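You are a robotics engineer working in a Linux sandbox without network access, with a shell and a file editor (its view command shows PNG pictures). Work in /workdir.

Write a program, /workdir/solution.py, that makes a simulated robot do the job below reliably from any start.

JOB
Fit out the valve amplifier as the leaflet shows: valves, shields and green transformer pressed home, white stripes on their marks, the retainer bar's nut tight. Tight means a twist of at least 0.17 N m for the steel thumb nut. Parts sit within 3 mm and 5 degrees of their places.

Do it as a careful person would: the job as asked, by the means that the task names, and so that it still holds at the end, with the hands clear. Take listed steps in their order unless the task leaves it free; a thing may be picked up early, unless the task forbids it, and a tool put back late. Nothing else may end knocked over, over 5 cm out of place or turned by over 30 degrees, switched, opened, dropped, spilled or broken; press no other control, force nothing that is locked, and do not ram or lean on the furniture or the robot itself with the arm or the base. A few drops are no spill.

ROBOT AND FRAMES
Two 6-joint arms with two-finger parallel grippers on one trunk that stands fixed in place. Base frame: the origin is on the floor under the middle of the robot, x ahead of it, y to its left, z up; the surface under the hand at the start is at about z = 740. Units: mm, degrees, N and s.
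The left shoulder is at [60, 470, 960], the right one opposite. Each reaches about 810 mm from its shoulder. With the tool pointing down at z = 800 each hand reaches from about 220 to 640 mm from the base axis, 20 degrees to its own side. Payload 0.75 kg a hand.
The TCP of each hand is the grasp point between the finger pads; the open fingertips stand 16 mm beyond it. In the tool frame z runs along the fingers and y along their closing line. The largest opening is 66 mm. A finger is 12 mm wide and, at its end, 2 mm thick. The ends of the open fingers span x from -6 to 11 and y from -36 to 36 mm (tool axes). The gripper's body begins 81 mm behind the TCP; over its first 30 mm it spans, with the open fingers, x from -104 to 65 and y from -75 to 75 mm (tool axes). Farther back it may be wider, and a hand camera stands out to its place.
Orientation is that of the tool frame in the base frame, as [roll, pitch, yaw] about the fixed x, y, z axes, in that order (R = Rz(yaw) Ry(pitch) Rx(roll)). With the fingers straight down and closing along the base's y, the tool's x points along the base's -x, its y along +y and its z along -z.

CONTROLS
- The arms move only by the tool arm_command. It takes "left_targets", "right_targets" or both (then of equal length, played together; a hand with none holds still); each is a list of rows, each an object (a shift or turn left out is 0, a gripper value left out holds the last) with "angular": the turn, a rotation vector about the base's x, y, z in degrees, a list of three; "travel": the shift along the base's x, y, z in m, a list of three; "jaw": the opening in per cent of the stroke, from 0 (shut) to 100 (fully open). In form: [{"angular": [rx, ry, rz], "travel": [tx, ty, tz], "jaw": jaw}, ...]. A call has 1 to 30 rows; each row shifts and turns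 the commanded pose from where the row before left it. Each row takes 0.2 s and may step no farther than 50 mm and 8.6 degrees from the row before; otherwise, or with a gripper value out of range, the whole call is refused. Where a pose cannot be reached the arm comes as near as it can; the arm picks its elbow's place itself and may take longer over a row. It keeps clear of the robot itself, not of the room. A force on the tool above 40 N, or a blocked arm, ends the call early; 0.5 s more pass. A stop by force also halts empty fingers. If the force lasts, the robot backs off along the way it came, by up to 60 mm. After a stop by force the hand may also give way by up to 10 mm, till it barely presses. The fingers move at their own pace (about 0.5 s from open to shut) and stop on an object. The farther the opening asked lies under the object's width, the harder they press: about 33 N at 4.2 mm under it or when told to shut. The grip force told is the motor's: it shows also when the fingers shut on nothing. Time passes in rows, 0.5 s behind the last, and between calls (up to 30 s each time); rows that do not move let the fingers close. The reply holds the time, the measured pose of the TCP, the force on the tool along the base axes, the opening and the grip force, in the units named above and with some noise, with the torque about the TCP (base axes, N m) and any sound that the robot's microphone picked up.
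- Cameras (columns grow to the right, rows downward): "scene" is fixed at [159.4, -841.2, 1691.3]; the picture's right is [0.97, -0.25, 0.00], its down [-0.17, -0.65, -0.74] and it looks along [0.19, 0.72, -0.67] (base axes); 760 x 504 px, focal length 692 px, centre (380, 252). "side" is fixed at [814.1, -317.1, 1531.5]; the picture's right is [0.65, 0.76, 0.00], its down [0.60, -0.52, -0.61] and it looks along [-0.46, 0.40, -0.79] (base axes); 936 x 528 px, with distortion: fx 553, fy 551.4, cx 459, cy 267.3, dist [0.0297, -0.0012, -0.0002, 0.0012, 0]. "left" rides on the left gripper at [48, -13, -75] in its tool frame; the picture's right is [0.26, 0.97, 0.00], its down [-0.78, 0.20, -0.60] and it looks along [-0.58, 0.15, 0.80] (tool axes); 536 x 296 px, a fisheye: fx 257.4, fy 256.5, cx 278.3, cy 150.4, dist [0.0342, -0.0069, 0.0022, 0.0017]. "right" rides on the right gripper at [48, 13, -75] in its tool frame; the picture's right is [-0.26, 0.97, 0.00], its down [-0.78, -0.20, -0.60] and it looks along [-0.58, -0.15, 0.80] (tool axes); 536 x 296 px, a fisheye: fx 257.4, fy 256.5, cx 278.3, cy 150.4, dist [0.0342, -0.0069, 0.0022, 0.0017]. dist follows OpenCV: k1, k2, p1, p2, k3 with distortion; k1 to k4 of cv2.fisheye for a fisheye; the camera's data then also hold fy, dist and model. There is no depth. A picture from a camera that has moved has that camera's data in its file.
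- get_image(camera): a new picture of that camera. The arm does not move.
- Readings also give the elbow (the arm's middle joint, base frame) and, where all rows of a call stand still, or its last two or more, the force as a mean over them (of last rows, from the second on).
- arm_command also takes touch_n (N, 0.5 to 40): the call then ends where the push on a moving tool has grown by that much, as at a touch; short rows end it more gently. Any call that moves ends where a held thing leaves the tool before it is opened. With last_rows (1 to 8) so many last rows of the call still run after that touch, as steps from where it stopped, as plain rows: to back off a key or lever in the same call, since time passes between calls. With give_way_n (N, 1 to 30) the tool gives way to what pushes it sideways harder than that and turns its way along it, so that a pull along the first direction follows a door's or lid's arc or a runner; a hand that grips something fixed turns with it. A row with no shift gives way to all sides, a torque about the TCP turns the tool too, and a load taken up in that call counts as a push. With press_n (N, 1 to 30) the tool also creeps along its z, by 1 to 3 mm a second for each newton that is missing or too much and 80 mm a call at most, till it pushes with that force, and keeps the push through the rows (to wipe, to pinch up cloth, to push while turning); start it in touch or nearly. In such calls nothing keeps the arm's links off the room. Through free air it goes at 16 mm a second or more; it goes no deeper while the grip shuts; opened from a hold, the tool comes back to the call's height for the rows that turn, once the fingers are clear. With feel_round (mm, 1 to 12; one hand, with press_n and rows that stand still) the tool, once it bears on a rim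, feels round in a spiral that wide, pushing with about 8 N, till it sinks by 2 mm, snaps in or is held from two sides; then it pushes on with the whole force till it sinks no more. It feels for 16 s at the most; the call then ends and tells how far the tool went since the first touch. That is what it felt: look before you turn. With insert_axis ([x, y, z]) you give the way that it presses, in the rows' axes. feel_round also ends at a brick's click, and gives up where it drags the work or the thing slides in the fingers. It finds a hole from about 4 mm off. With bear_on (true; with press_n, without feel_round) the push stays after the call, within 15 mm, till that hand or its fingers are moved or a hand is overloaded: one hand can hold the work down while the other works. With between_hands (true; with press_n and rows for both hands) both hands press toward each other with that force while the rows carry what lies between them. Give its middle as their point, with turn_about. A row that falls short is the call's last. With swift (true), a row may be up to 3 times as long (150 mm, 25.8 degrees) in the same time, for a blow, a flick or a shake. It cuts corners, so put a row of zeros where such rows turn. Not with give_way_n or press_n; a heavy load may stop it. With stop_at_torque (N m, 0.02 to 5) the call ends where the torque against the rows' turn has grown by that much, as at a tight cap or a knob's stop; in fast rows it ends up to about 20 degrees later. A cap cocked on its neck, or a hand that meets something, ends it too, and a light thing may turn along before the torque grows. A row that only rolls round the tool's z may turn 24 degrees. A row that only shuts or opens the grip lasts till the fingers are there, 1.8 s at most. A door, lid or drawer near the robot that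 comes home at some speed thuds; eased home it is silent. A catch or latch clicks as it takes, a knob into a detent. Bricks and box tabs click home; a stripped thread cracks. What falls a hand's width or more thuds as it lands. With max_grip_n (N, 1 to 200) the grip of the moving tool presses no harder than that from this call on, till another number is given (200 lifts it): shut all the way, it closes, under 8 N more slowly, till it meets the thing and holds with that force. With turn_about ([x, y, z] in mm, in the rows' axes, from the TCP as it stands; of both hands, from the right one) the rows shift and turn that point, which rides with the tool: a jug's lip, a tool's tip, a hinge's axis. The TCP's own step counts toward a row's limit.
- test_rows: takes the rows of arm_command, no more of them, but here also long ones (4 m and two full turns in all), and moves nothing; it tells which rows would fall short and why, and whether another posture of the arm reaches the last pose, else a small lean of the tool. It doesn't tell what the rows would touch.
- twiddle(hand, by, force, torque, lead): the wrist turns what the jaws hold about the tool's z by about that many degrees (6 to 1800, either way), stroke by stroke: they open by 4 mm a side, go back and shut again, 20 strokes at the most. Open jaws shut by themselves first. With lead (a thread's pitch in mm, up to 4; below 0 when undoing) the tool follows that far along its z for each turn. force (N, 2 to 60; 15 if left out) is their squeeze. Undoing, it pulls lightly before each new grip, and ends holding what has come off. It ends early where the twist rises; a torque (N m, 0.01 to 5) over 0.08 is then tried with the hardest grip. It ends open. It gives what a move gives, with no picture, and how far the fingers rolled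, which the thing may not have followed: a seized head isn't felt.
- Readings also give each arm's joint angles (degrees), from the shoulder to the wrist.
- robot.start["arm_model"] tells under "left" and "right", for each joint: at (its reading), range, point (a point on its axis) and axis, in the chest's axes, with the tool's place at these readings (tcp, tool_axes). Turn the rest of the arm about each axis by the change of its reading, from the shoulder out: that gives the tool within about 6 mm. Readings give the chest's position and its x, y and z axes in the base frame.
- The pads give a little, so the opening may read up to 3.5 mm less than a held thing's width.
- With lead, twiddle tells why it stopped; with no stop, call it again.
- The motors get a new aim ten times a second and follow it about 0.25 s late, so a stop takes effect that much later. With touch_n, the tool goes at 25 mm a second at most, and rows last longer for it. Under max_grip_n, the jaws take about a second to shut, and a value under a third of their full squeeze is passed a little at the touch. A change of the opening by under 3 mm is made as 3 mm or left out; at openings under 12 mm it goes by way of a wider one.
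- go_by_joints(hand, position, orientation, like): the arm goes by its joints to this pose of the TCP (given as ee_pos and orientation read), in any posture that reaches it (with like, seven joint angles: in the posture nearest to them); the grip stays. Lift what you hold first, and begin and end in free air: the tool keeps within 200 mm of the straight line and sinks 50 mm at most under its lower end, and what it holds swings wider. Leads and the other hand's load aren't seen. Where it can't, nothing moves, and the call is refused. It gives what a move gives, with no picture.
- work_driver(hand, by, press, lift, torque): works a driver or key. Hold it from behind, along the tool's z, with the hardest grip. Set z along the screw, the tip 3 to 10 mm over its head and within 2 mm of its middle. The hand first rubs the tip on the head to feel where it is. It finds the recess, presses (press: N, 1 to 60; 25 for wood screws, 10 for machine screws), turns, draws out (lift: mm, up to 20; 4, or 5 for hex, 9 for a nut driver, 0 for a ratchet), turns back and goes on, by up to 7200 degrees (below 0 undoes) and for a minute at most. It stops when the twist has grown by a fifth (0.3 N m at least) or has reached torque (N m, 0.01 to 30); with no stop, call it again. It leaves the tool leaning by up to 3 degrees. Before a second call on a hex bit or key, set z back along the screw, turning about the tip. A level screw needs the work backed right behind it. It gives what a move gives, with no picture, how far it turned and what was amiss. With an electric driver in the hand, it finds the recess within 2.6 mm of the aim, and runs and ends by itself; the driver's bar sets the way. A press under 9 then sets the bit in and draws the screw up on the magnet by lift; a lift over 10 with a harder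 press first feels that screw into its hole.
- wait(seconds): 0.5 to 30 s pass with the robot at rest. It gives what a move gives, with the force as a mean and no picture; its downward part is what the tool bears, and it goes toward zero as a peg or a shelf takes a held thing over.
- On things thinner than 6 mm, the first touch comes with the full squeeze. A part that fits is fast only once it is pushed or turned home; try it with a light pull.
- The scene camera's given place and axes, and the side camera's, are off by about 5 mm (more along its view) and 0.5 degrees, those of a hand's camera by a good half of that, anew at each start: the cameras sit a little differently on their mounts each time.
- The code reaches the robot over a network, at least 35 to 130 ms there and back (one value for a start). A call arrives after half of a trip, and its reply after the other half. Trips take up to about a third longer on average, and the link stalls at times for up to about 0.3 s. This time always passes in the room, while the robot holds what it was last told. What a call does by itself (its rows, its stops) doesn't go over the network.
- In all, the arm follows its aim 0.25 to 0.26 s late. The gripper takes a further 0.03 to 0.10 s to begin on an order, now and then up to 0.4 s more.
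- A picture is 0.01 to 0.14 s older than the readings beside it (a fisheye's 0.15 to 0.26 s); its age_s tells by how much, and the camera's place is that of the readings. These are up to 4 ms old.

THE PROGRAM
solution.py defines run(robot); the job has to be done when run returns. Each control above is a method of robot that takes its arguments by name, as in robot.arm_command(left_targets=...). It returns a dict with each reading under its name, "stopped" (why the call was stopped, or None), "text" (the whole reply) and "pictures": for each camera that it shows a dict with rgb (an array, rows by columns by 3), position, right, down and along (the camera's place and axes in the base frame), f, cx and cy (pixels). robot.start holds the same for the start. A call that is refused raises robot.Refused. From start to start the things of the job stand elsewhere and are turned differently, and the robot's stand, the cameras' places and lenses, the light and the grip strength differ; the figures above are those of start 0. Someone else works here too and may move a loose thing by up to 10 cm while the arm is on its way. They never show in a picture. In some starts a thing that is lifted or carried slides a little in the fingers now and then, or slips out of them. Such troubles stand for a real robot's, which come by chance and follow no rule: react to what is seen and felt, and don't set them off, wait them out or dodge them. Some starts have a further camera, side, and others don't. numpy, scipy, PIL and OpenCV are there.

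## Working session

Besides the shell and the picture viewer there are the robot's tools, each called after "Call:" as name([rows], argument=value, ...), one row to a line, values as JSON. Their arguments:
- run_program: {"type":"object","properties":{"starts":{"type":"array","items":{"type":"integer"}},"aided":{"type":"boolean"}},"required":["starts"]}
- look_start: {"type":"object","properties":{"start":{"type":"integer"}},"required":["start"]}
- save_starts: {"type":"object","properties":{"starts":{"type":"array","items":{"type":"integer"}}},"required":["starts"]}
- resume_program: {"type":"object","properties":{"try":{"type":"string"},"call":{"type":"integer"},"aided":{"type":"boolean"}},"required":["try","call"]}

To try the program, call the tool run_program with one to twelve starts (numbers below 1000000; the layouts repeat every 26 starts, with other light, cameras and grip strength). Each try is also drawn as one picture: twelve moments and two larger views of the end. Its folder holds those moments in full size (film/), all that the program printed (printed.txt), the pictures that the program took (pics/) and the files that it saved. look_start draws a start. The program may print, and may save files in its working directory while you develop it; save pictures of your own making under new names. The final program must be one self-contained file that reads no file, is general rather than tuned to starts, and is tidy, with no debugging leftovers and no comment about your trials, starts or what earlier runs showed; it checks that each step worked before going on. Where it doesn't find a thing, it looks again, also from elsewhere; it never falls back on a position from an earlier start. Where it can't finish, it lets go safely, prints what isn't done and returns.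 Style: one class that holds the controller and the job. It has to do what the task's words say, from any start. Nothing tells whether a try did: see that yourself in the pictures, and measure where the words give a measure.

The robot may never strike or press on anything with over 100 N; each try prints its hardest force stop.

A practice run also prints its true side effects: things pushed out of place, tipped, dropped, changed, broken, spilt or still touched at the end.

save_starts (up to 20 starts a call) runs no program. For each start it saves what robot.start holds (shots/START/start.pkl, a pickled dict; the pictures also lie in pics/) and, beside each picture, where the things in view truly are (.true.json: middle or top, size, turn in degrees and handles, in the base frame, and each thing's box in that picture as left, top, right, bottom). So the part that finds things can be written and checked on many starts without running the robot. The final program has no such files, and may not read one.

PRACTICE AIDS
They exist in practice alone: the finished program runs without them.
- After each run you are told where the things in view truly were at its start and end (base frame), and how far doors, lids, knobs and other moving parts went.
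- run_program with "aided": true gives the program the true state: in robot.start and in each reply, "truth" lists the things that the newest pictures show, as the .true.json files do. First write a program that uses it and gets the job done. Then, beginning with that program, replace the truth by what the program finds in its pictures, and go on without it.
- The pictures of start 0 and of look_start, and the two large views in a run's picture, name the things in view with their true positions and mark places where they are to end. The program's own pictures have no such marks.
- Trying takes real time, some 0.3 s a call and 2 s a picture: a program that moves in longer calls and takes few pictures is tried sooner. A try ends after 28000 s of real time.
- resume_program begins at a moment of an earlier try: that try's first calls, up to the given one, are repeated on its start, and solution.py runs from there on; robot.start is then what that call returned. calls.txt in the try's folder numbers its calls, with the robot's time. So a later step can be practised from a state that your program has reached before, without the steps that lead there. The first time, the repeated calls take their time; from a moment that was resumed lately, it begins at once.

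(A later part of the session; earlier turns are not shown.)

```bash
cd /workdir; cat src/50_plan.py src/60_grasp.py
```

```text
    # ---------------------------------------------------------------- keeping clear

    @staticmethod
    def finger_cloud(gap):
        """Points on the outline of both fingers in the tool frame."""
        points = []
        for z in (16, 11, 5, -2, -10, -19, -28, -37, -46, -56, -66):
            x0, x1, y0, y1 = (np.interp(-z, -FINGER_SECTIONS[:, 0], column) for column in FINGER_SECTIONS.T[1:])
            points += [(x, gap / 2 + y, z) for x in np.linspace(x0, x1, int((x1 - x0) / 11) + 2) for y in (y0, y1)]
        return np.vstack([points, np.array(points) * (1, -1, 1)])

    @staticmethod
    def body_cloud():
        """Points on the faces of the hand's body in the tool frame."""
        points = []
        for box in HAND_BOXES:
            low, high = np.array(box[::2], float), np.array(box[1::2], float)
            grid = np.stack(np.meshgrid(*(np.linspace(a, b, int((b - a) / 21) + 2) for a, b in zip(low, high))), -1).reshape(-1, 3)
            points.append(grid[np.any((grid == low) | (grid == high), axis=1)])
        return np.vstack(points)

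    def solids(self, *without):
        """All that stands on the bench, as rows for `distance`."""
        rows = [part.solid for part in self.parts if not any(part is other for other in without)]
        return np.vstack([self.amp_solids(), *self.fixtures, *rows])

    def room(self, points, solids):
        """Free room round each point: to the solids, the bench, the beam before it and the leaflets behind it."""
        behind = (self.back + 0.4 * (points[..., 2] - TABLE) - points[..., 0]) / 1.08
        beam = np.maximum(points[..., 0] - BEAM_FRONT, points[..., 2] - BEAM_TOP)
        room = np.minimum(np.minimum(points[..., 2] - TABLE + 6.0, np.minimum(behind, beam)), np.minimum(self.beside(points), 40.0))
        low = points[..., 2] < solids[:, 6].max() + 40.0
        if low.any():
            spots = points[low]
            gaps = np.maximum(np.maximum(spots[:, :2].min(0) - solids[:, :2], solids[:, :2] - spots[:, :2].max(0)), 0.0)
            near = np.linalg.norm(gaps, axis=1) - np.hypot(solids[:, 3], solids[:, 4]) - solids[:, 5] < 40.0
            room[low] = np.minimum(room[low], self.distance(spots, solids[near]))
        return room

    def clearance(self, arm, places, axes, gap, solids, load=None):
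        """Least free room of the fingers, a load, the hand and the forearm at each of these poses."""
        fingers = self.finger_cloud(gap)
        cloud = np.vstack([fingers, np.zeros((0, 3)) if load is None else load, self.body])
        margins = np.where(np.arange(len(cloud)) < len(cloud) - len(self.body), 0.0, 6.0)
        room = self.room((places[..., None, :] + cloud @ np.swapaxes(axes, -1, -2)).astype(np.float32), solids) - margins
        wrist = places - axes[..., 2] * HAND
        forearm = wrist[..., None, :] + unit(arm.shoulder + 330.0 * UP - wrist)[..., None, :] * np.array([[20.0], [50.0], [85.0]])
        return np.minimum(room.min(-1), self.room(forearm - 32.0 * UP, solids).min(-1) - 15.0)

    def path_clearance(self, arm, path):
        """Clearance along a path of joint angles, with what the hand holds."""
        path = np.array([arm.joints, *path])
        fine = [a + (b - a) * share for a, b in zip(path, path[1:]) for share in (0.34, 0.67, 1.0)]
        places, axes = (np.array(column) for column in zip(*(self.tool_pose(arm, joints) for joints in [path[0], *fine])))
        return self.clearance(arm, places, axes, arm.gap, self.solids(arm.holds), arm.holds and arm.holds.cloud)

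    def raised(self, arm, joints, height, stretch=580.0):
        """The same attitude with the tool no lower than this, drawn toward the shoulder as far as the reach asks."""
        place, axes = self.tool_pose(arm, joints)
        place = place + UP * max(height - place[2], 0.0)
        stretch = max(stretch, self.inverse(arm, *self.tool_pose(arm, joints))[1] + 0.5)
        while self.inverse(arm, place, axes)[1] > stretch:
            place = place + 2.0 * unit((arm.shoulder - place) * (1, 1, 0))
        return place, axes

    def travel(self, arm, goal, rest=0):
        """Goes to these joint angles by the lowest way that keeps clear."""
        for other in self.arms.values():
            if other is not arm and -other.sign * self.tool_pose(other)[0][1] < 400.0:
                self.retire(other)
        best = (-np.inf, None)
        for height in (0.0, 860.0, 900.0, 935.0, 970.0, 1010.0, 1050.0):
            rise = self.straight(arm, *self.raised(arm, arm.joints, height), 30.0)
            fall = self.straight(arm, *self.raised(arm, goal, height), 30.0, goal)[::-1] + [goal]
            path = rise + self.swing(arm, fall[0], rise[-1]) + fall[1:]
            path = [joints for before, joints in zip([arm.joints] + path, path) if np.abs(joints - before).max() > 1e-3] or [goal]
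            room = self.path_clearance(arm, path)
            steps = np.arange(len(room))
            wanted = np.minimum(np.minimum(room[0] - 1.0 + 0.6 * steps, room[-1] - 1.0 + 0.6 * steps[::-1]), 16.0)
            best = max(best, (np.min(room - wanted), path), key=lambda entry: entry[0])
            if best[0] >= 0.0:
                break
        if best[0] < -10.0:
            raise Trouble(f"the {arm.side} arm finds no free way")
        self.follow(arm, best[1], rest=rest)

    def retire(self, arm):
        self.move(arm, *self.raised(arm, arm.joints, 1000.0), 35.0)
        self.park(arm)

    # ---------------------------------------------------------------- choosing grips

    @staticmethod
    def solid_of(kind, foot, frame):
        shape = SHAPES[kind]
        middle = foot + frame[:, 2] * shape.height / 2
        if kind == "bar":
            return np.array([*middle[:2], bearing(frame[:, 0]), BAR_HALF, shape.radius, 0.0, middle[2] + 4 + BAR_HALF * abs(frame[2, 0])])
        slant = np.hypot(*frame[:2, 2])
        top = middle[2] + abs(frame[2, 2]) * shape.height / 2 + slant * shape.radius
        return np.array([*middle[:2], bearing(frame[:, 2]), slant * max(shape.height - 1.4 * shape.radius, 0.0) / 2, 0.0, shape.radius, top])

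    @staticmethod
    def cloud_of(kind):
        """Points on a part's surface in its own frame."""
        shape = SHAPES[kind]
        if kind == "bar":
            return np.array([(x, y, 0.0) for x in np.linspace(-BAR_HALF, BAR_HALF, 9) for y in (-shape.radius, 0.0, shape.radius)])
        return np.vstack([shape.radius * compass(np.arange(0.0, 360.0, 45.0)) + z * UP for z in np.linspace(0.0, shape.height, 5)])

    def rate(self, arm, kind, foot, frame, places, axes, solids):
        """How well tool poses suit for holding a part where it stands: mm of free room, less some drawbacks."""
        joints, stretch = self.inverse(arm, places, axes)
        stretch = np.maximum(stretch, self.inverse(arm, places + 60.0 * UP, axes)[1] - 4.0)
        usable = (stretch < 599.0) & (joints[..., 4] > 9.0) & (axes[..., 2, 2] < -0.2) & (np.abs(axes[..., 2, 1]) < 0.7)
        joints = joints - arm.error[:6]
        usable &= np.all((joints > JOINT_LOW) & (joints < JOINT_HIGH), axis=-1)
        merit = np.full(usable.shape, -99.0)
        if usable.any():
            room = self.clearance(arm, places[usable], axes[usable], 2.0 * SHAPES[kind].radius + OPENING, solids)
            body = places[usable][:, None] + self.body @ np.swapaxes(axes[usable], -1, -2)
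            room = np.minimum(room, self.distance(body.astype(np.float32), [self.solid_of(kind, foot, frame)]).min(-1) - 3.0)
            merit[usable] = np.minimum(room, 9.0 + 0.1 * room)
        merit -= 0.1 * np.maximum(stretch - 570.0, 0.0) + 0.3 * np.maximum(joints[..., 1] - 62.0, 0.0) + 0.1 * np.maximum(28.0 - joints[..., 4], 0.0)
        return merit - 0.01 * np.maximum(np.abs(joints[..., 5]) - 90.0, 0.0) - 6.0 * np.abs(axes[..., 2, 1])

    def grip_tables(self, kind, foot, frame, solids, depth=None):
        """For each arm the tool poses round a part, by grip, lean and turn, and how well each one suits."""
        shape = SHAPES[kind]
        turned = frame @ spin(2, np.arange(0.0, 360.0, 180.0 if kind == "bar" else TURN_STEP))
        spots = np.array([(along, 0.0, height) for along, height in shape.grips])
        axes = np.broadcast_to(turned @ attitude(0.0, LEANS)[:, None], (len(spots), len(LEANS), len(turned), 3, 3))
        places = foot + np.einsum("tij,gj->gti", turned, spots)[:, None] - axes @ (PAD[0], 0.0, depth or shape.depth)
        unseen = np.maximum((spots[:, 2:] - 5.0) * np.sin(np.radians(LEANS)) - 34.0, 0.0)
        drawback = (np.interp(LEANS, (-90.0, -60.0, -5.0, 15.0, 40.0, 75.0), (3.0, 4.0, 0.4, 0.0, 0.5, 2.6)) + 0.12 * unseen + 0.5 * np.arange(len(spots))[:, None])[..., None]
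        return [Record(arm=arm, places=places, axes=axes, merit=self.rate(arm, kind, foot, frame, places, axes, solids) - drawback)
                for arm in self.arms.values()]

    @staticmethod
    def lies(part):
        return part.frame[2, 2] < 0.7

    def depth_for(self, part):
        """How far along the fingers a part is taken: a thin one that lies needs the very tips."""
        return 10.5 if part.kind == "small" and self.lies(part) else SHAPES[part.kind].depth

    def tables_of(self, part, solids=None):
        """The grips on a part where it is; those that were tried in vain count less."""
        tables = self.grip_tables(part.kind, part.foot, part.frame, self.solids(part) if solids is None else solids, self.depth_for(part))
        for table in tables:
            for arm, axes in part.tried:
                table.merit -= 2.0 * (arm is table.arm) * (np.sum(table.axes * axes, axis=(-1, -2)) > 2.8)
        return tables

    @staticmethod
    def with_leeway(merit):
        """The merit of poses from which the hand also has to go round the part."""
        near, far = (ndimage.minimum_filter1d(np.maximum(merit, floor), size, mode="wrap") for floor, size in ((-6.0, 5), (0.0, 11)))
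        return np.minimum(merit, 0.75 * near + 0.25 * far + 1.0)

    def best_move(self, part, sources, targets, turning=False):
        """The best grip with which one hand can both take a part and put it, with its stripe nearest to the mark."""
        moves = []
        for source, target in zip(sources, targets):
            taking, putting = source.merit[..., None], (self.with_leeway(target.merit) if turning else target.merit)[..., None, :]
            merit = 0.9 * np.minimum(taking, putting) + 0.1 * np.maximum(taking, putting)
            if turning and np.isfinite(part.doubt):
                turns = np.arange(0.0, 360.0, TURN_STEP)
                merit = merit - 0.012 * np.abs(wrap(turns[:, None] - turns))
            index = np.unravel_index(merit.argmax(), merit.shape)
            moves.append(Record(part=part, merit=merit[index], arm=source.arm, place=source.places[index[:3]], axes=source.axes[index[:3]], aside=None))
        return max(moves, key=lambda move: move.merit)

    def grip_in_place(self, part):
        tables = self.tables_of(part)
        for table in tables if part.kind in TURNED else ():
            table.merit = self.with_leeway(table.merit)
        return self.best_move(part, tables, tables)

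    def free_spots(self, part, count, shunned=()):
        """Some places on the bench, apart from each other, that are clear and easy to reach."""
        cells = self.grid(np.arange(self.front + 35.0, 560.0, 10.0), self.middle + np.arange(-190.0, 191.0, 10.0), TABLE).reshape(-1, 3)
        size = BAR_HALF if part.kind == "bar" else SHAPES[part.kind].radius
        room = np.minimum(self.distance(cells + 5.0 * UP, [*self.solids(), *shunned]), self.beside(cells + 12.0 * UP)) - size
        far = np.max([np.linalg.norm((cells - arm.shoulder)[:, :2], axis=1) for arm in self.arms.values()], axis=0)
        score, spots = np.where(room > 14.0, np.minimum(room, 45.0) - 0.12 * np.maximum(far - 560.0, 0.0), -np.inf), []
        while len(spots) < count and np.isfinite(score.max()):
            spots.append(cells[score.argmax()])
            score[np.linalg.norm(cells - spots[-1], axis=1) < 70.0] = -np.inf
        return spots

    @staticmethod
    def resting_poses(kind, spot, lying=False):
        """The ways in which a part can stand or lie on a spot of the bench."""
        if lying:
            frames = spin(2, np.arange(0.0, 360.0, 45.0)) @ spin(1, 90.0)
            return [(spot + SHAPES[kind].radius * UP - SHAPES[kind].height / 2 * frame[:, 2], frame) for frame in frames]
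        return [(spot, frame) for frame in spin(2, np.arange(0.0, 180.0 if kind == "bar" else 1.0, 30.0))]

    def move_aside(self, part, sources, targets=None, more=(), shunned=()):
        """The best move of a part to a free spot from which it can go on; one that cannot be stood up yet is laid down better."""
        solids, depth, best = np.vstack([self.solids(part), *more]), self.depth_for(part), Record(part=part, merit=-99.0, aside=None)
        spots, upright = self.free_spots(part, 6, shunned), []
        for lying in (False, True):
            if lying and (best.merit > 2.0 or not self.lies(part)):
                break
            across = np.where(np.abs(np.abs(LEANS) - 90.0) < 12.0, 0.5, -99.0)[:, None]
            goals = [Record(merit=np.maximum(np.max([table.merit for table in tables], axis=0), across)) for tables in zip(*upright)] if lying else targets
            for pose in (pose for spot in spots for pose in self.resting_poses(part.kind, spot, lying)):
                arrivals = self.grip_tables(part.kind, *pose, solids, depth)
                tables = self.grip_tables(part.kind, *pose, solids) if self.lies(part) and not lying else arrivals
                move = self.best_move(part, sources, arrivals)
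                onward = self.best_move(part, tables, goals or tables, part.kind in TURNED and targets is not None and not lying).merit
                move.merit, move.aside = 0.9 * min(move.merit, onward) + 0.1 * max(move.merit, onward) - lying, pose
                best = max(best, move, key=lambda move: move.merit)
                upright += [] if lying else [arrivals]
        return best

    def home_pose(self, kind, spot, amp=None):
        """Foot and axes of a part at home, its stripe along the first axis."""
        amp = amp or self.amp
        return self.on_amp(*spot, SHAPES[kind].home, amp), amp[1] @ spin(2, -90.0 * (kind in STRIPES))

    def home_solid(self, kind, spot):
        return self.solid_of(kind, *self.home_pose(kind, spot))

    def in_order(self, steps, before=()):
        """Sorts steps so that each leaves the hands room for the later ones."""
        def ease(step):
            solids = np.vstack([self.amp_solids(), *(self.home_solid(*other) for other in [*before, *steps] if other != step)])
            merits = [table.merit for table in self.grip_tables(step[0], *self.home_pose(*step), solids)]
            return max((self.with_leeway(merit) if step[0] in TURNED else merit).max() for merit in merits)

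        steps, order = list(steps), []
        while steps:
            order.insert(0, max(steps, key=ease))
            steps.remove(order[0])
        return order

    def loose(self, kind=None):
        return [part for part in self.parts if part.seat is None and kind in (None, part.kind)]

    def move_toward(self, part, spot, sources):
        """The best move of a part to its place, or to a spot on the way where it gets a better grip."""
        pose, solids = self.home_pose(part.kind, spot), self.solids(part)
        move = self.best_move(part, sources, self.grip_tables(part.kind, *pose, solids, self.depth_for(part)), part.kind in TURNED)
        if move.merit < 5.0 and part.moves < 4:
            aside = self.move_aside(part, sources, self.grip_tables(part.kind, *pose, solids))
            move = aside if aside.merit > move.merit + 1.5 else move
        return move

    def make_room(self, move, plan, seen=()):
        """A move, or first that of a loose part that is in its way; `plan` gives the move from a part's grips."""
        part = move.part
        others = [other for other in self.loose() if not any(other is known for known in (part, *seen))]
        blockers = [other for other in others if np.hypot(*(other.foot - part.foot)[:2]) < 15.0 and other.foot[2] > part.foot[2] + 5.0]
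        shunned, least = [], -99.0
        if not blockers and move.merit < 2.0:
            free = plan(self.tables_of(part, self.solids(part, *others)))
            if free.merit > move.merit + 1.5:
                hand = free.place + np.vstack([self.finger_cloud(2.0 * SHAPES[part.kind].radius + OPENING), self.body]) @ free.axes.T
                blockers, least = [other for other in self.by_distance(hand, others, 14.0) if other.moves < 3], max(move.merit, -6.0)
                shunned = [(*(free.place - 70.0 * free.axes[:, 2])[:2], 0.0, 0.0, 0.0, 75.0, DECK)]
        for other in blockers:
            def away(sources, other=other):
                return self.move_aside(other, sources, shunned=shunned)

            first = away(self.tables_of(other))
            first = first if seen else self.make_room(first, away, [part])
            if first.merit > least:
                return first
        return move

    def rescue(self, part, filled):
        """The move aside of a part that would be hard to get at once a place is filled, if that helps."""
        fixed = self.solids(*self.loose())
        later = max(table.merit.max() for table in self.tables_of(part, np.vstack([fixed, filled])))
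        if later > 4.0 or later > max(table.merit.max() for table in self.tables_of(part, fixed)) - 0.3:
            return None

        def away(sources):
            return self.move_aside(part, sources, more=[filled])

        move = self.make_room(away(self.tables_of(part)), away)
        return move if move.merit > max(later - 2.0, -6.0) else None

    def next_move(self, kind, spot):
        """What to carry next toward filling a place: the part itself, or something that has to be set aside first."""
        for part in self.parts:
            if part.kind == kind and part.seat == spot:
                shield = self.cover_of(part)
                return self.move_aside(shield, self.tables_of(shield)) if shield else self.grip_in_place(part)
        if not self.loose(kind):
            raise Trouble("it is not to be seen")
        options = [self.move_toward(part, spot, self.tables_of(part)) for part in self.loose(kind)]
        best = max(options, key=lambda move: min(move.merit, 6.0) + 0.01 * move.part.foot[0] - 1.5 * bool(move.aside) - 0.7 * move.part.misses)
        move = self.make_room(best, lambda sources: self.move_toward(best.part, spot, sources))
        others = [part for part in self.loose() if part is not move.part and part.moves < 2 and not move.aside]
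        return next(filter(None, (self.rescue(part, self.home_solid(kind, spot)) for part in others)), move)
```

```bash
cd /workdir; cat src/70_handle.py
```

```text
    # ---------------------------------------------------------------- taking, holding and letting go

    def put_at(self, part, foot, frame):
        part.foot, part.frame, part.solid = foot, frame, self.solid_of(part.kind, foot, frame)

    @staticmethod
    def hand_for(part, foot, frame):
        """The tool pose that puts a held part at this pose."""
        axes = frame @ part.inside[1].T
        return foot - axes @ part.inside[0], axes

    def held_pose(self, arm, inside=None):
        place, axes = self.tool_pose(arm)
        foot, frame = inside or arm.holds.inside
        return place + axes @ foot, axes @ frame

    def hold_as(self, arm, foot, frame):
        """Notes where the held part is in the hand."""
        part, (place, axes) = arm.holds, self.tool_pose(arm)
        part.inside = ((foot - place) @ axes, axes.T @ frame)
        part.cloud = part.inside[0] + self.cloud_of(part.kind) @ part.inside[1].T

    def past_load(self, view):
        """The view with the held part blanked out."""
        mask = self.open_area(view)
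        if view.arm.holds:
            corners = self.project(view, view.arm.holds.cloud, self.mounted(view.arm, view.mount))
            hull = cv2.convexHull(np.rint(np.clip(corners, -2000, 2000)).astype(np.int32))
            cv2.polylines(cv2.fillConvexPoly(mask, hull, 0.0), [hull], True, 0.0, 9)
        return Record(**{**vars(view), "layers": {**view.layers, "open": mask}})

    def best_view(self, arm, places, axes, worth, points, solids):
        """Of some tool poses, the clear one that shows most of these points and is worth most besides."""
        view, camera = self.past_load(Record(**{**vars(arm.view), "gap": arm.gap})), self.mounted(arm)
        seen = self.sample(cv2.erode(view.layers["open"], np.ones((13, 13)), borderValue=0), self.project(view, (points - places[:, None]) @ axes, camera))
        joints, stretch = self.inverse(arm, places, axes)
        worth = worth - 9.0 * ((stretch > 599.0) | (joints[:, 4] < 9.0) | np.any((joints < JOINT_LOW) | (joints > JOINT_HIGH), axis=1))
        best = np.argsort(-np.minimum(seen.mean(1), 0.95) - worth)[:1500]
        eyes = np.repeat(places[best] + axes[best] @ camera[0], len(points), axis=0)
        seen[best] *= self.in_sight(eyes, np.tile(points, (len(best), 1)), solids).reshape(len(best), -1)
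        score = np.minimum(seen.mean(1), 0.95) + worth
        best = best[np.argsort(-score[best])[:200]]
        room = self.clearance(arm, places[best], axes[best], arm.gap, self.solids(arm.holds), arm.holds and arm.holds.cloud)
        score = score[best] - 0.05 * np.maximum(10.0 - room, 0.0)
        best = best[score.argmax()]
        return Record(arm=arm, score=score.max(), joints=self.joints_for(arm, places[best], axes[best]))

    def vantage(self, arm, place, axes, points, solids):
        """Joint angles near a tool pose, and no lower, from which the camera sees most of these points."""
        ways = np.meshgrid(np.arange(-30.0, 151.0, 15.0), np.arange(-60.0, 61.0, 20.0), np.arange(0.0, 61.0, 20.0), np.arange(0.0, 37.0, 12.0))
        ways = np.stack(ways, -1).reshape(-1, 4)
        places, axes = place + ways[:, :3] @ spin(2, bearing(axes[:, 1]) + 90.0).T, axes @ spin(1, ways[:, 3])
        return self.best_view(arm, places, axes, -np.linalg.norm(ways * (1, 1, 1, 2.5), axis=1) / 500.0, points, solids).joints

    def lookout(self, part):
        """The best view, for either hand, of the side of a fitted part on which its mark lies."""
        foot, frame = self.home_pose(part.kind, part.seat)
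        ways = np.meshgrid(np.arange(-60.0, 61.0, 15.0), np.arange(33.0, 70.0, 9.0), (130.0, 165.0, 200.0), np.arange(0.0, 360.0, 22.5), np.arange(-15.0, 61.0, 15.0))
        turn, rise, far, heading, lean = (way.ravel() for way in ways)
        stripe = np.outer(STRIPES[part.kind][0][1], UP) + (17.0, 0.0, 0.0)
        points = foot + np.vstack([stripe, stripe, rings((24.0, 30.0), (24.0, 60.0))[::8], rings((45.0, 12.0))[::8]]) @ frame.T
        eyes, axes = foot + 35.0 * UP + far[:, None] * (frame @ spin(2, turn) @ spin(1, -rise))[..., 0], attitude(heading, lean)
        worth = 0.5 * np.cos(np.radians(turn)) - far / 700.0 - np.abs(lean - 20.0) / 600.0 - rise / 300.0
        views = [self.best_view(arm, eyes - axes @ self.mounted(arm)[0], axes, worth - np.linalg.norm(eyes - self.spot(arm), axis=1) / 3000.0, points, self.solids(part))
                 for arm in self.arms.values() if not arm.holds]
        return max(views, key=lambda view: view.score)

    def confirm(self, part, views, steps):
        """Corrects the pose of a loose part by close views; tells whether it shows there."""
        solids, foot, lying = self.solids(part), part.foot, self.lies(part)
        if steps:
            level = SHAPES[part.kind].radius - TELLTALES[part.kind][0] * part.frame[2, 2] if lying else 12.0 * (foot[2] > TABLE + 6.0)
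            foot = np.append(foot[:2], TABLE + level)
        depth = 0.5 if steps else 2.0
        spread = (4, 4, depth, 2, 2, 6) if lying else (5, 5, depth, 0.5, 0.5, 5 if part.kind == "bar" else 0.01)
        fit = self.refine(views, part.kind, foot, part.frame, 1.5, steps, spread, (6, 3, 2), solids[solids[:, 6] > TABLE + 20.0])
        part.score = fit.score
        if part.score > 0.45:
            self.put_at(part, fit.foot, fit.frame)
        return part.score > 0.45

    def forget(self, part, place):
        self.parts = [other for other in self.parts if other is not part]
        self.lost.append(place)

    def locate(self, part, views):
        """Corrects the pose of a part that is about to be taken; a seated one goes with the amplifier."""
        axis = part.frame[:, 2]
        if part.seat:
            self.sight_again(views)
            self.put_at(part, np.append(self.on_amp(*part.seat, DECK, views[0].arm.amp)[:2], part.foot[2]), part.frame)
        elif not self.confirm(part, views, 5 * (len(views) == 1)) and len(views) == 1:
            self.forget(part, part.foot)
            raise Trouble(f"a {NAMES[part.kind]} is not where it was")
        elif axis @ part.frame[:, 2] < 0.0:
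            raise Trouble(f"a {NAMES[part.kind]} lies the other way round")

    def take(self, move):
        """Finds a part again from close by and grips it."""
        part, arm, move.part.merit = move.part, move.arm, move.merit
        part.inside = part.planned = ((part.foot - move.place) @ move.axes, move.axes.T @ part.frame)
        self.set_jaw(arm, self.opening_for(arm, part, move.place, move.axes), 1)
        points = part.foot + self.cloud_of(part.kind) @ part.frame.T
        self.travel(arm, self.vantage(arm, np.append(move.place[:2], part.solid[6] + 28.0), move.axes, points, self.solids(part)), rest=2)
        views, arm.amp = [self.look(arm)], self.amp
        self.locate(part, views)
        self.reach_for(arm, part)
        views.append(self.look(arm))
        self.locate(part, views)
        self.read_stripe(part, views, self.solids(part))
        self.clasp(arm, part)
        self.pops = []

    def lift(self, arm):
        """Lifts the held part off whatever it stands on or in."""
        part = arm.holds
        height = self.tool_pose(arm)[0][2] + (70.0 if part.seat and part.kind == "shield" else 35.0)
        part.seat = None
        self.move(arm, *self.raised(arm, arm.joints, height, 602.0), 10.0, rest=1)
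        part.home, part.others, self.pops = None, None, []
        self.inspect(arm)

    def reach_for(self, arm, part):
        """Brings the open fingers down on both sides of a part."""
        pad = np.array([PAD[0], 0.0, self.depth_for(part)])
        place, axes = self.hand_for(part, part.foot, part.frame)
        above = self.raised(arm, self.joints_for(arm, place, axes), part.solid[6] + 28.0, 602.0)[0]
        self.travel(arm, self.joints_for(arm, above, axes), rest=1)
        self.settle(arm, pad, above + axes @ pad, 2.0, 8.0)
        if not self.lower(arm, pad, place + axes @ pad, axes):
            raise Trouble(f"the fingers met something over a {NAMES[part.kind]}")
        self.settle(arm, pad, place + axes @ pad, 1.5, 2.5)

    def clasp(self, arm, part):
        """Shuts the fingers on a part, which they bring into the middle and square to themselves."""
        place, axes = self.hand_for(part, part.foot, part.frame)
        self.settle(arm, PAD, place + axes @ PAD)
        self.set_jaw(arm, 0.0)
        if abs(arm.gap - 2.0 * SHAPES[part.kind].radius + 1.0) > 3.5:
            if arm.gap < 5.0 and not part.seat:
                self.forget(part, part.foot)
            self.set_jaw(arm, 2.0 * SHAPES[part.kind].radius + OPENING + 3.0)
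            raise Trouble(f"the fingers did not close on the {NAMES[part.kind]}")
        place, axes = self.tool_pose(arm)
        across = axes[:, 1] @ part.frame * ((0, 1, 0) if part.kind == "bar" else (1, 1, 0))
        turn = twist(np.degrees(np.cross(part.frame @ unit(across), axes[:, 1])))
        foot = place + turn @ (part.foot - place)
        arm.holds = part
        self.hold_as(arm, foot - ((foot - place) @ axes[:, 1]) * axes[:, 1], turn @ part.frame)
        part.gripped = part.inside

    def inspect(self, arm, carried=True):
        """Looks at the held part and corrects how it sits in the fingers, also after a slip."""
        part, view = arm.holds, self.look(arm)
        if arm.gap < 2.0 * SHAPES[part.kind].radius - 9.0:
            arm.holds = None
            self.forget(part, view.tool[0])
            raise Trouble(f"the {NAMES[part.kind]} slipped out of the fingers")
        foot, frame = self.held_pose(arm, part.gripped)
        basis = np.column_stack([np.cross(view.tool[1][:, 1], frame[:, 2]), view.tool[1][:, 1], frame[:, 2]])
        pad = view.tool[0] + view.tool[1] @ PAD
        spread = (1.0, 1.0, 1.5, 1.5, 3.0, 1.5) if part.kind == "bar" else (0.5, 1.5, 1.5, 1.5, 0.3, 0.01)
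        fit = self.fit([view], part.kind, foot, frame, spread, (5, 3, 2), (pad - foot) @ frame, None, basis)
        if carried:
            slips = np.stack(np.meshgrid(np.arange(-6.0, 6.1, 1.5), np.arange(-15.0, 6.1, 1.5), np.arange(-18.0, 18.1, 3.0)), -1).reshape(-1, 3)
            turns = basis @ spin(1, slips[:, 2]) @ basis.T
            feet, frames = pad + turns @ (foot - pad) + slips[:, :2] @ basis[:, ::2].T, turns @ frame
            size = np.linalg.norm(slips * (4.0, 1.0, 0.5 if part.kind == "bar" else 2.5), axis=1)
            best = np.argmax(self.match([view], part.kind, feet, frames, 1.5, ()) - 0.008 * size)
            slid = self.fit([view], part.kind, feet[best], frames[best], spread, (5, 3, 2), (pad - foot) @ frame, None, basis)
            if slid.share > max(fit.share + 0.18, 0.5):
                self.hold_as(arm, slid.foot, slid.frame)
                part.gripped, fit = part.inside, slid
        if fit.share > 0.4:
            self.hold_as(arm, fit.foot, fit.frame)
        self.put_at(part, *self.held_pose(arm))
        return view

    def read_stripe(self, part, views, solids=()):
        """Turns a keyed part's first axis toward its stripe as the views show it; the more squarely seen, the more it counts."""
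        if part.kind not in STRIPES:
            return
        total, weight = self.stripe_signs(views, part.kind, part.foot, part.frame, solids)
        score = ndimage.gaussian_filter1d(total / (weight + 0.5), 2.0, mode="wrap")
        near = score.argmax() + np.arange(-10, 11)
        if score.max() < 0.04 or weight[near % 360].min() < 0.3:
            part.looked += ndimage.minimum_filter1d(weight, 21, mode="wrap")
            part.doubt = np.inf if part.looked[0] > 1.5 and part.doubt > 3.0 else part.doubt
            return
        angle = wrap(np.average(near, weights=np.maximum(score[near % 360] - 0.5 * score.max(), 0.0)))
        eye = (views[-1].place - part.foot) @ part.frame
        doubt = np.hypot(0.9, 5.0 * np.sin(np.radians(bearing(eye) - angle))) + 3.0 * (len(views) > 2)
        share = 1.0 if abs(angle) > 12.0 else 1.0 / (1.0 + (doubt / part.doubt) ** 2)
        turn = spin(2, share * angle)
        part.frame, part.looked = part.frame @ turn, np.zeros(360)
        part.doubt = doubt if abs(angle) > 12.0 else min(doubt, part.doubt)
        part.inside, part.gripped = ((foot, frame @ turn) for foot, frame in (part.inside, part.gripped))

    def best_turn(self, arm, foot, frame, free=True):
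        """Axes for the held part at a place that suit the hand: any turn of `frame`, the nearer the better for a stripe."""
        part = arm.holds
        turns = np.arange(-180.0, 180.0, 180.0 if part.kind == "bar" else TURN_STEP)
        frames = frame @ spin(2, turns)
        places, axes = self.hand_for(part, foot, frames)
        merit = self.rate(arm, part.kind, foot, frame, places, axes, self.solids(part))
        if part.kind in TURNED and not free:
            merit = self.with_leeway(merit) - 0.012 * np.abs(turns) * np.isfinite(part.doubt)
        return frames[merit.argmax()], merit.max()

    def opening_for(self, arm, part, place, axes):
        """How wide the fingers may open round a part at this tool pose."""
        gaps, solids = np.minimum(2.0 * SHAPES[part.kind].radius + np.arange(8.0, 25.0, 2.0), STROKE), self.solids(part)
        rooms = [self.room(place + self.finger_cloud(gap) @ axes.T, solids).min() for gap in gaps]
        return gaps[np.argmax(np.minimum(rooms, (gaps - gaps[0]) / 2.0 + 4.0) + 0.01 * gaps)]

    def release(self, arm):
        """Opens the fingers without a jerk and lifts them clear of the part."""
        part = arm.holds
        self.relax(arm, 0.8)
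        self.set_jaw(arm, self.opening_for(arm, part, *self.tool_pose(arm)), 2)
        arm.holds = None
        self.rise(arm, part.solid[6] + 30.0)

    def rise(self, arm, height):
        self.move(arm, *self.raised(arm, arm.joints, height, 602.0), 10.0)

    def set_down(self, arm, spot, frame):
        """Puts the held part on the bench."""
        part = arm.holds
        frame, merit = self.best_turn(arm, spot, frame)
        self.travel(arm, self.joints_for(arm, *self.hand_for(part, spot + 22.0 * UP, frame)), rest=2)
        self.inspect(arm)
        self.move(arm, *self.hand_for(part, spot + 7.0 * UP, frame), 6.0, rest=2)
        self.touch_down(arm, part.inside[0], spot - 12.0 * UP)
        foot = self.held_pose(arm)[0]
        self.put_at(part, np.append(foot[:2], np.clip(foot[2], spot[2] - 3.0, spot[2] + 3.0)), frame)
        part.moves, part.tried, part.doubt = part.moves + 1, [], np.hypot(part.doubt, 2.0)
        self.release(arm)

    def put_away(self, arm):
        """Puts the held part on the free spot that suits the hand best."""
        part = arm.holds
        poses = [pose for spot in self.free_spots(part, 8) for lying in {False, self.lies(part)} for pose in self.resting_poses(part.kind, spot, lying)]
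        if not poses:
            raise Trouble("there is no free spot on the bench")
        self.set_down(arm, *max(poses, key=lambda pose: self.best_turn(arm, *pose)[1] + 6.0 * pose[1][2, 2]))
```

```bash
cd /workdir; cat src/75_fit.py src/80_job.py src/99_run.py
```

```text
    # ---------------------------------------------------------------- putting parts on the amplifier

    def sight_again(self, views):
        """Corrects the amplifier's pose as this hand sees it; once the bar is on, that tells best where the post is."""
        arm, views = views[0].arm, [self.past_load(view) for view in views]
        sighting = self.sight_amp(views, arm.amp, (3.0, 0.7), (7, 3, 2, 1.5))
        if self.filled("bar", POST):
            foot, frame = self.home_pose("bar", POST, sighting.amp if len(views) == 1 else arm.amp)
            fit = self.fit(views, "bar", foot, frame, (5.0, 5.0, 3.0, 1.0, 1.0, 8.0) if len(views) == 1 else (2.0, 2.0, 1.0, 1.0, 1.0, 8.0), (7, 3, 2))
            if fit.share > 0.45:
                arm.amp = (fit.foot - sighting.amp[1] @ np.append(POST, POST_SHOULDER - DECK), sighting.amp[1])
                return
        if sighting.share > 0.45:
            arm.amp = sighting.amp
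        elif len(views) == 1:
            self.lost.append(self.amp[0])
            raise Trouble("the amplifier is not where it was")

    def line_up(self, arm, spot, level):
        """Brings the held part's foot over a spot of the amplifier by sight."""
        part, arm.amp = arm.holds, self.amp
        frame, merit = self.best_turn(arm, *self.home_pose(part.kind, spot), False)
        if merit < min(part.merit, 0.0) - 3.0:
            raise Trouble(f"the {NAMES[part.kind]} is held wrongly for its place")
        frame = arm.amp[1].T @ frame

        def over(height):
            return self.hand_for(part, self.on_amp(*spot, level + height, arm.amp), arm.amp[1] @ frame)

        points = self.on_amp(*spot, level) + rings({"bar": (45.0, -35.0), "nut": (30.0, -13.0)}.get(part.kind, (20.0, 0.0)))[::4]
        self.travel(arm, self.vantage(arm, *over(14.0), points, self.solids(part)), rest=2)
        views = [self.inspect(arm)]
        self.sight_again(views)
        self.travel(arm, self.joints_for(arm, *over(14.0)), rest=2)
        self.sight_again(views + [self.inspect(arm)])
        self.move(arm, *over(6.0), 6.0, rest=2)
        self.settle(arm, part.inside[0], self.on_amp(*spot, level + 6.0, arm.amp), 4.0, 2.0)

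    def turn_of(self, arm, part, frame):
        """How far the part in this hand is turned about the upright of these axes."""
        return bearing(frame.T @ self.held_pose(arm, part.inside)[1][:, 0])

    def free_turns(self, arm, part, foot, frame):
        """How far the hand can go round a seated part, either way from where it is."""
        turns = np.arange(-240.0, 241.0, 4.0)
        places, axes = self.hand_for(part, foot, frame @ spin(2, self.turn_of(arm, part, frame) + turns))
        merit = self.rate(arm, part.kind, foot, frame, places, axes, self.solids(part))
        free = merit > min(merit[50:71].max() - 2.5, 2.0, merit[60] - 0.3)
        return -4.0 * np.argmin(np.append(free[59::-1], False)), 4.0 * np.argmin(np.append(free[61:], False))

    def swivel(self, arm, foot, frame, angle, **options):
        """Carries the hand round the axis of the seated part that it holds, bearing on it lightly."""
        part, strain = arm.holds, self.strain(arm, foot, 2.0)
        start, joints, path = self.turn_of(arm, part, frame), arm.joints, []
        count = int(abs(angle) / 6.0) + 1
        for share in np.arange(1, count + 1) / count:
            joints = self.joints_for(arm, *self.hand_for(part, foot, frame @ spin(2, start + share * angle)), joints)
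            path.append(joints + strain)
        self.follow(arm, path, rest=2, **options)

    def regrip(self, arm, foot, frame, angle):
        """Lets a seated part go and takes it again this much farther round."""
        part = arm.holds
        self.put_at(part, foot, frame @ spin(2, self.turn_of(arm, part, frame)))
        self.release(arm)
        part.inside = (part.planned[0], part.planned[1] @ spin(2, bearing(part.planned[1].T @ part.inside[1][:, 0]) - angle))
        self.set_jaw(arm, self.opening_for(arm, part, *self.hand_for(part, foot, part.frame)), 1)
        self.reach_for(arm, part)
        self.clasp(arm, part)
        part.doubt = np.hypot(part.doubt, 0.7)

    def turn_by(self, arm, foot, frame, angle):
        """Turns a seated part, with new grips where the hand runs out of room."""
        part = arm.holds
        for _ in range(16):
            low, high = self.free_turns(arm, part, foot, frame)
            step = np.clip(angle, low - 2.0, high + 2.0)
            if abs(step) < min(abs(angle), 12.0):
                self.regrip(arm, foot, frame, np.clip(-angle - 12.0 * np.sign(angle), low, high))
                continue
            before = self.turn_of(arm, part, frame)
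            self.swivel(arm, foot, frame, step)
            angle -= step + wrap(self.turn_of(arm, part, frame) - before - step)
            if abs(angle) < 0.7:
                return
        raise Trouble(f"there is no room to turn the {NAMES[part.kind]}")

    def face(self, arm, foot, frame, angle):
        """Takes a seated part anew this much farther round, turning it back first as far as the hand lacks room."""
        while abs(angle) > 12.0:
            low, high = self.free_turns(arm, arm.holds, foot, frame)
            if high - low < 12.0:
                raise Trouble(f"there is no room to turn the {NAMES[arm.holds.kind]}")
            back = np.clip(np.clip(angle, low, high) - angle, low, high)
            if abs(back) > 4.0:
                self.swivel(arm, foot, frame, back)
            step = np.clip(angle, low - back, high - back)
            self.regrip(arm, foot, frame, step)
            angle -= step

    def stripe_to_mark(self, arm, foot, frame):
        """Takes a seated part so that the camera sees its stripe squarely, and turns it from there to the mark."""
        part = arm.holds
        for _ in range(8):
            view = self.inspect(arm, False)
            self.read_stripe(part, [view])
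            camera, turn = bearing((view.place - part.foot) @ part.frame), self.turn_of(arm, part, frame)
            if part.doubt < 2.3 and abs(turn) < 1.2:
                return
            if part.doubt < 2.3:
                self.turn_by(arm, foot, frame, -turn)
                part.doubt = min(part.doubt, 2.2)
            elif np.isfinite(part.doubt):
                self.face(arm, foot, frame, -camera)
            else:
                angles = wrap(np.arange(360.0) - camera)
                self.face(arm, foot, frame, angles[np.argmax(ndimage.uniform_filter1d(np.exp(-part.looked), 80, mode="wrap") * (400.0 - np.abs(angles)))])
        raise Trouble(f"the stripe of the {NAMES[part.kind]} could not be brought to its mark")

    def stripe_miss(self, part):
        """Looks at a fitted part from the side of its mark; gives how far the stripe is off it."""
        view, solids = self.lookout(part), self.solids(part)
        arm, arm.amp = view.arm, self.amp
        self.travel(arm, view.joints, rest=3)
        views = [self.look(arm)]
        self.sight_again(views)
        foot, frame = self.home_pose(part.kind, part.seat, arm.amp)
        fit = self.fit(views, part.kind, foot, frame, (2.0, 2.0, 1.0, 1.0, 1.0, 0.01), (4, 2, 2), TELLTALES[part.kind][0], solids)
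        seen = self.new_part(part.kind, fit.foot, fit.frame, fit.share)
        self.read_stripe(seen, views, solids)
        return bearing(frame.T @ seen.frame[:, 0])

    def true_up(self, part):
        """Checks the stripe of a fitted part; while it is off its mark, the part is twisted loose and pressed home anew."""
        for _ in range(3):
            miss = self.stripe_miss(part)
            if abs(miss) < 2.7:
                return
            move = self.grip_in_place(part)
            self.take(move)
            arm, foot = move.arm, self.spot(move.arm, part.inside[0])
            self.turn_by(arm, foot, self.home_pose(part.kind, part.seat, arm.amp)[1], -miss)
            part.others = None
            self.touch_down(arm, part.inside[0], foot - 2.0 * UP, False)
            self.press_home(arm, foot)

    def plug_in(self, arm, spot):
        """Seats the held valve or transformer in its socket, turns it to its mark and presses it home."""
        part = arm.holds
        if not part.seat:
            self.line_up(arm, spot, RIM)
            sunk = self.land(arm, part.inside[0], self.on_amp(*spot, RIM, arm.amp), RIM - SHAPES[part.kind].home)
            if sunk < (1.5 if part.kind == "small" else 5.0):
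                raise Trouble(f"the {NAMES[part.kind]} did not go into its socket")
            part.seat = spot
        foot = self.spot(arm, part.inside[0])
        if part.kind in STRIPES and part.others is None:
            self.stripe_to_mark(arm, foot, self.home_pose(part.kind, spot, arm.amp)[1])
        self.touch_down(arm, part.inside[0], foot - 2.0 * UP, part.kind not in STRIPES)
        self.press_home(arm, foot)
        if part.kind in STRIPES:
            self.true_up(part)

    def press_home(self, arm, foot):
        """Presses the seated part till it snaps in; one that was in before and only doubted need not snap."""
        part = arm.holds
        self.press(arm, foot)
        if not part.home:
            if part.others is None:
                raise Trouble(f"the {NAMES[part.kind]} did not snap in")
            self.suspect(part.others)
        self.leave_home(arm, part.seat)

    def leave_home(self, arm, spot):
        part = arm.holds
        part.seat, part.home, part.others = spot, spot, None
        self.put_at(part, *self.home_pose(part.kind, spot))
        self.release(arm)

    def cover(self, arm, spot):
        """Lowers the held shield over a small valve and presses it onto the socket."""
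        part, shoulder = arm.holds, SHAPES["small"].home + SHAPES["small"].height - 5.5
        if not part.seat:
            self.line_up(arm, spot, shoulder + 3.0)
            point, axes, rim = part.inside[0], self.tool_pose(arm)[1], self.on_amp(*spot, RIM, arm.amp)
            self.aim_over(arm, point, self.on_amp(*spot, shoulder, arm.amp))
            if self.touch_down(arm, point, self.on_amp(*spot, shoulder - 2.0, arm.amp), False) > 1.5 or not self.lower(arm, point, rim + 2.0 * UP, axes):
                raise Trouble("the shield does not slide down over its valve")
            self.settle(arm, point, rim + 3.5 * UP, 0.6, 2.5)
            if self.touch_down(arm, point, rim - 8.0 * UP) > 4.5 and not self.seek(arm, point, rim, 2.8):
                raise Trouble("the shield does not go over its socket")
            part.seat = spot
            self.touch_down(arm, point, rim - 10.0 * UP)
            if not self.filled("small", spot):
                raise Trouble("a small valve popped out under its shield")
        self.press_home(arm, self.spot(arm, part.inside[0]))

    def onto_post(self, arm, depth):
        """Lines the hole of the held part up with the post and lets it sink this far."""
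        part = arm.holds
        self.line_up(arm, POST, POST_TOP)
        if self.land(arm, part.inside[0], self.on_amp(*POST, POST_TOP, arm.amp), depth) < 3.5:
            raise Trouble(f"the {NAMES[part.kind]} did not go onto the post")

    def lay_bar(self, arm, spot):
        """Lowers the bar over the post till it lies on the post's shoulder and the large valves."""
        self.onto_post(arm, 12.0)
        home, point = self.home_pose("bar", spot, arm.amp)[0], arm.holds.inside[0]
        if self.touch_down(arm, point, home - 2.0 * UP) > 4.5 and not self.seek(arm, point, home, 2.0):
            raise Trouble("the retainer bar does not come down on the valves")
        self.leave_home(arm, spot)

    def stroke(self, arm, foot, frame, angle):
        """Turns the nut by a stroke; tells whether the twist stopped it."""
        try:
            self.swivel(arm, foot, frame, angle, stop_at_torque=TIGHT)
        except Trouble:
            if "torque" not in (self.reply["stopped"] or ""):
                raise
            return True
        return False

    def screw_on(self, arm, spot):
        """Sets the nut on the post and turns it down, stroke by stroke, till the twist stops it twice running."""
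        part = arm.holds
        if not part.seat:
            self.onto_post(arm, 9.0)
            part.seat = spot
        foot, frame, stops = self.spot(arm, part.inside[0]), arm.amp[1], 0
        while part.turned < 2.0 * 360.0 * NUT_RUN / PITCH:
            low, high = self.free_turns(arm, part, foot, frame)
            if high - low < 12.0:
                raise Trouble("there is no room to turn the thumb nut")
            if low > -20.0:
                self.regrip(arm, foot, frame, min(high, 150.0 + low))
                low -= min(high, 150.0 + low)
            before = self.turn_of(arm, part, frame)
            stops = stops + 1 if self.stroke(arm, foot, frame, low) else 0
            turn = abs(wrap(self.turn_of(arm, part, frame) - before))
            if stops > 1 and turn < 15.0 and part.turned > 180.0 * NUT_RUN / PITCH:
                self.leave_home(arm, spot)
                return
            part.turned += max(turn, 10.0)
            foot = foot - UP * PITCH * turn / 360.0 * (part.turned < 360.0 * NUT_RUN / PITCH)
        raise Trouble("the thumb nut does not get tight")

    # ---------------------------------------------------------------- the job

    def take_stock(self, views):
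        """Finds the bench, the fixtures and the parts in the views of a survey."""
        self.find_bench(views)
        self.find_fixtures(views)
        self.find_loose(views)
        self.back = max([self.back] + [part.foot[0] + SHAPES[part.kind].radius + 20.0 for part in self.parts])
        for bar in self.loose("bar"):
            self.fixtures.append(np.array([*bar.foot[:2], bearing(bar.frame[:, 0]), 20.0, 24.0, 0.0, TABLE + 20.0]))
        self.failures = dict.fromkeys(self.steps(), 0)

    def steps(self):
        """The places to fill, in the leaflet's order; where that is free, the awkward ones first."""
        valves = self.in_order([(kind, spot) for kind, spots in SOCKETS.items() for spot in spots])
        return valves + self.in_order([("shield", spot) for spot in SOCKETS["small"]], valves) + [("bar", POST), ("nut", POST)]

    def filled(self, kind, spot):
        return any(part.kind == kind and part.home == spot for part in self.parts)

    def advance(self, kind, spot):
        """Carries one part: to its place, or out of harm's way."""
        if self.lost or not any(part.kind == kind and part.seat in (None, spot) for part in self.parts):
            self.look_again()
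        arm = next((arm for arm in self.arms.values() if arm.holds), None)
        if arm is None:
            move = self.next_move(kind, spot)
            if move.merit < -12.5:
                raise Trouble(f"neither hand can take the {NAMES[kind]} to its place")
            arm = move.arm
            move.part.tried.append((arm, move.axes))
            self.take(move)
            if move.aside or not move.part.seat:
                self.lift(arm)
            if move.aside:
                return self.set_down(arm, *move.aside)
        elif arm.holds.kind != kind or arm.holds.misses % 2 == 0:
            return self.put_away(arm)
        arm.holds.misses += 1
        return {"shield": self.cover, "bar": self.lay_bar, "nut": self.screw_on}.get(kind, self.plug_in)(arm, spot)

    def recover(self):
        """Gets the hands into free air after a step has gone wrong; a part that is fast is left where it is."""
        for arm in self.arms.values():
            part, height = arm.holds, self.tool_pose(arm)[0][2]
            if part and part.seat and (part.home or part.turned or part.others is not None):
                self.release(arm)
            elif part and height < 950.0:
                self.lift(arm)
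            elif height < 950.0:
                self.rise(arm, min(height + 80.0, 960.0))

    def work(self):
        """Fills place after place; a step that goes wrong is tried again, or later where the order is free."""
        troubled = False
        for _ in range(80):
            left = [step for step in self.failures if not self.filled(*step)]
            step = min(left, key=lambda step: (STAGES[step[0]], self.failures[step] // 3), default=None)
            if step is None or self.failures[step] >= 9:
                return
            try:
                if troubled:
                    self.recover()
                troubled = False
                self.advance(*step)
            except (Trouble, self.robot.Refused) as trouble:
                print(f"{NAMES[step[0]]}: {trouble}")
                self.failures[step], troubled = self.failures[step] + 1, True

    def withdraw(self):
        """Puts down what the hands still hold and takes them clear."""
        for attempt in range(3):
            try:
                self.recover()
                for arm in self.arms.values():
                    if arm.holds and attempt < 2:
                        self.put_away(arm)
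                    self.retire(arm)
                return
            except (Trouble, self.robot.Refused) as trouble:
                print(trouble)

    def run(self):
        try:
            self.take_stock(self.survey())
            self.work()
        except (Trouble, self.robot.Refused) as trouble:
            print(trouble)
        self.withdraw()
        left = {kind: count - sum(part.kind == kind and bool(part.home) for part in self.parts) for kind, count in COUNTS.items()}
        left = ", ".join(f"{count} {NAMES[kind]}" for kind, count in left.items() if count)
        print(f"Not fitted: {left}." if left else "The amplifier is fitted out.")
def run(robot):
    Fitter(robot).run()
```

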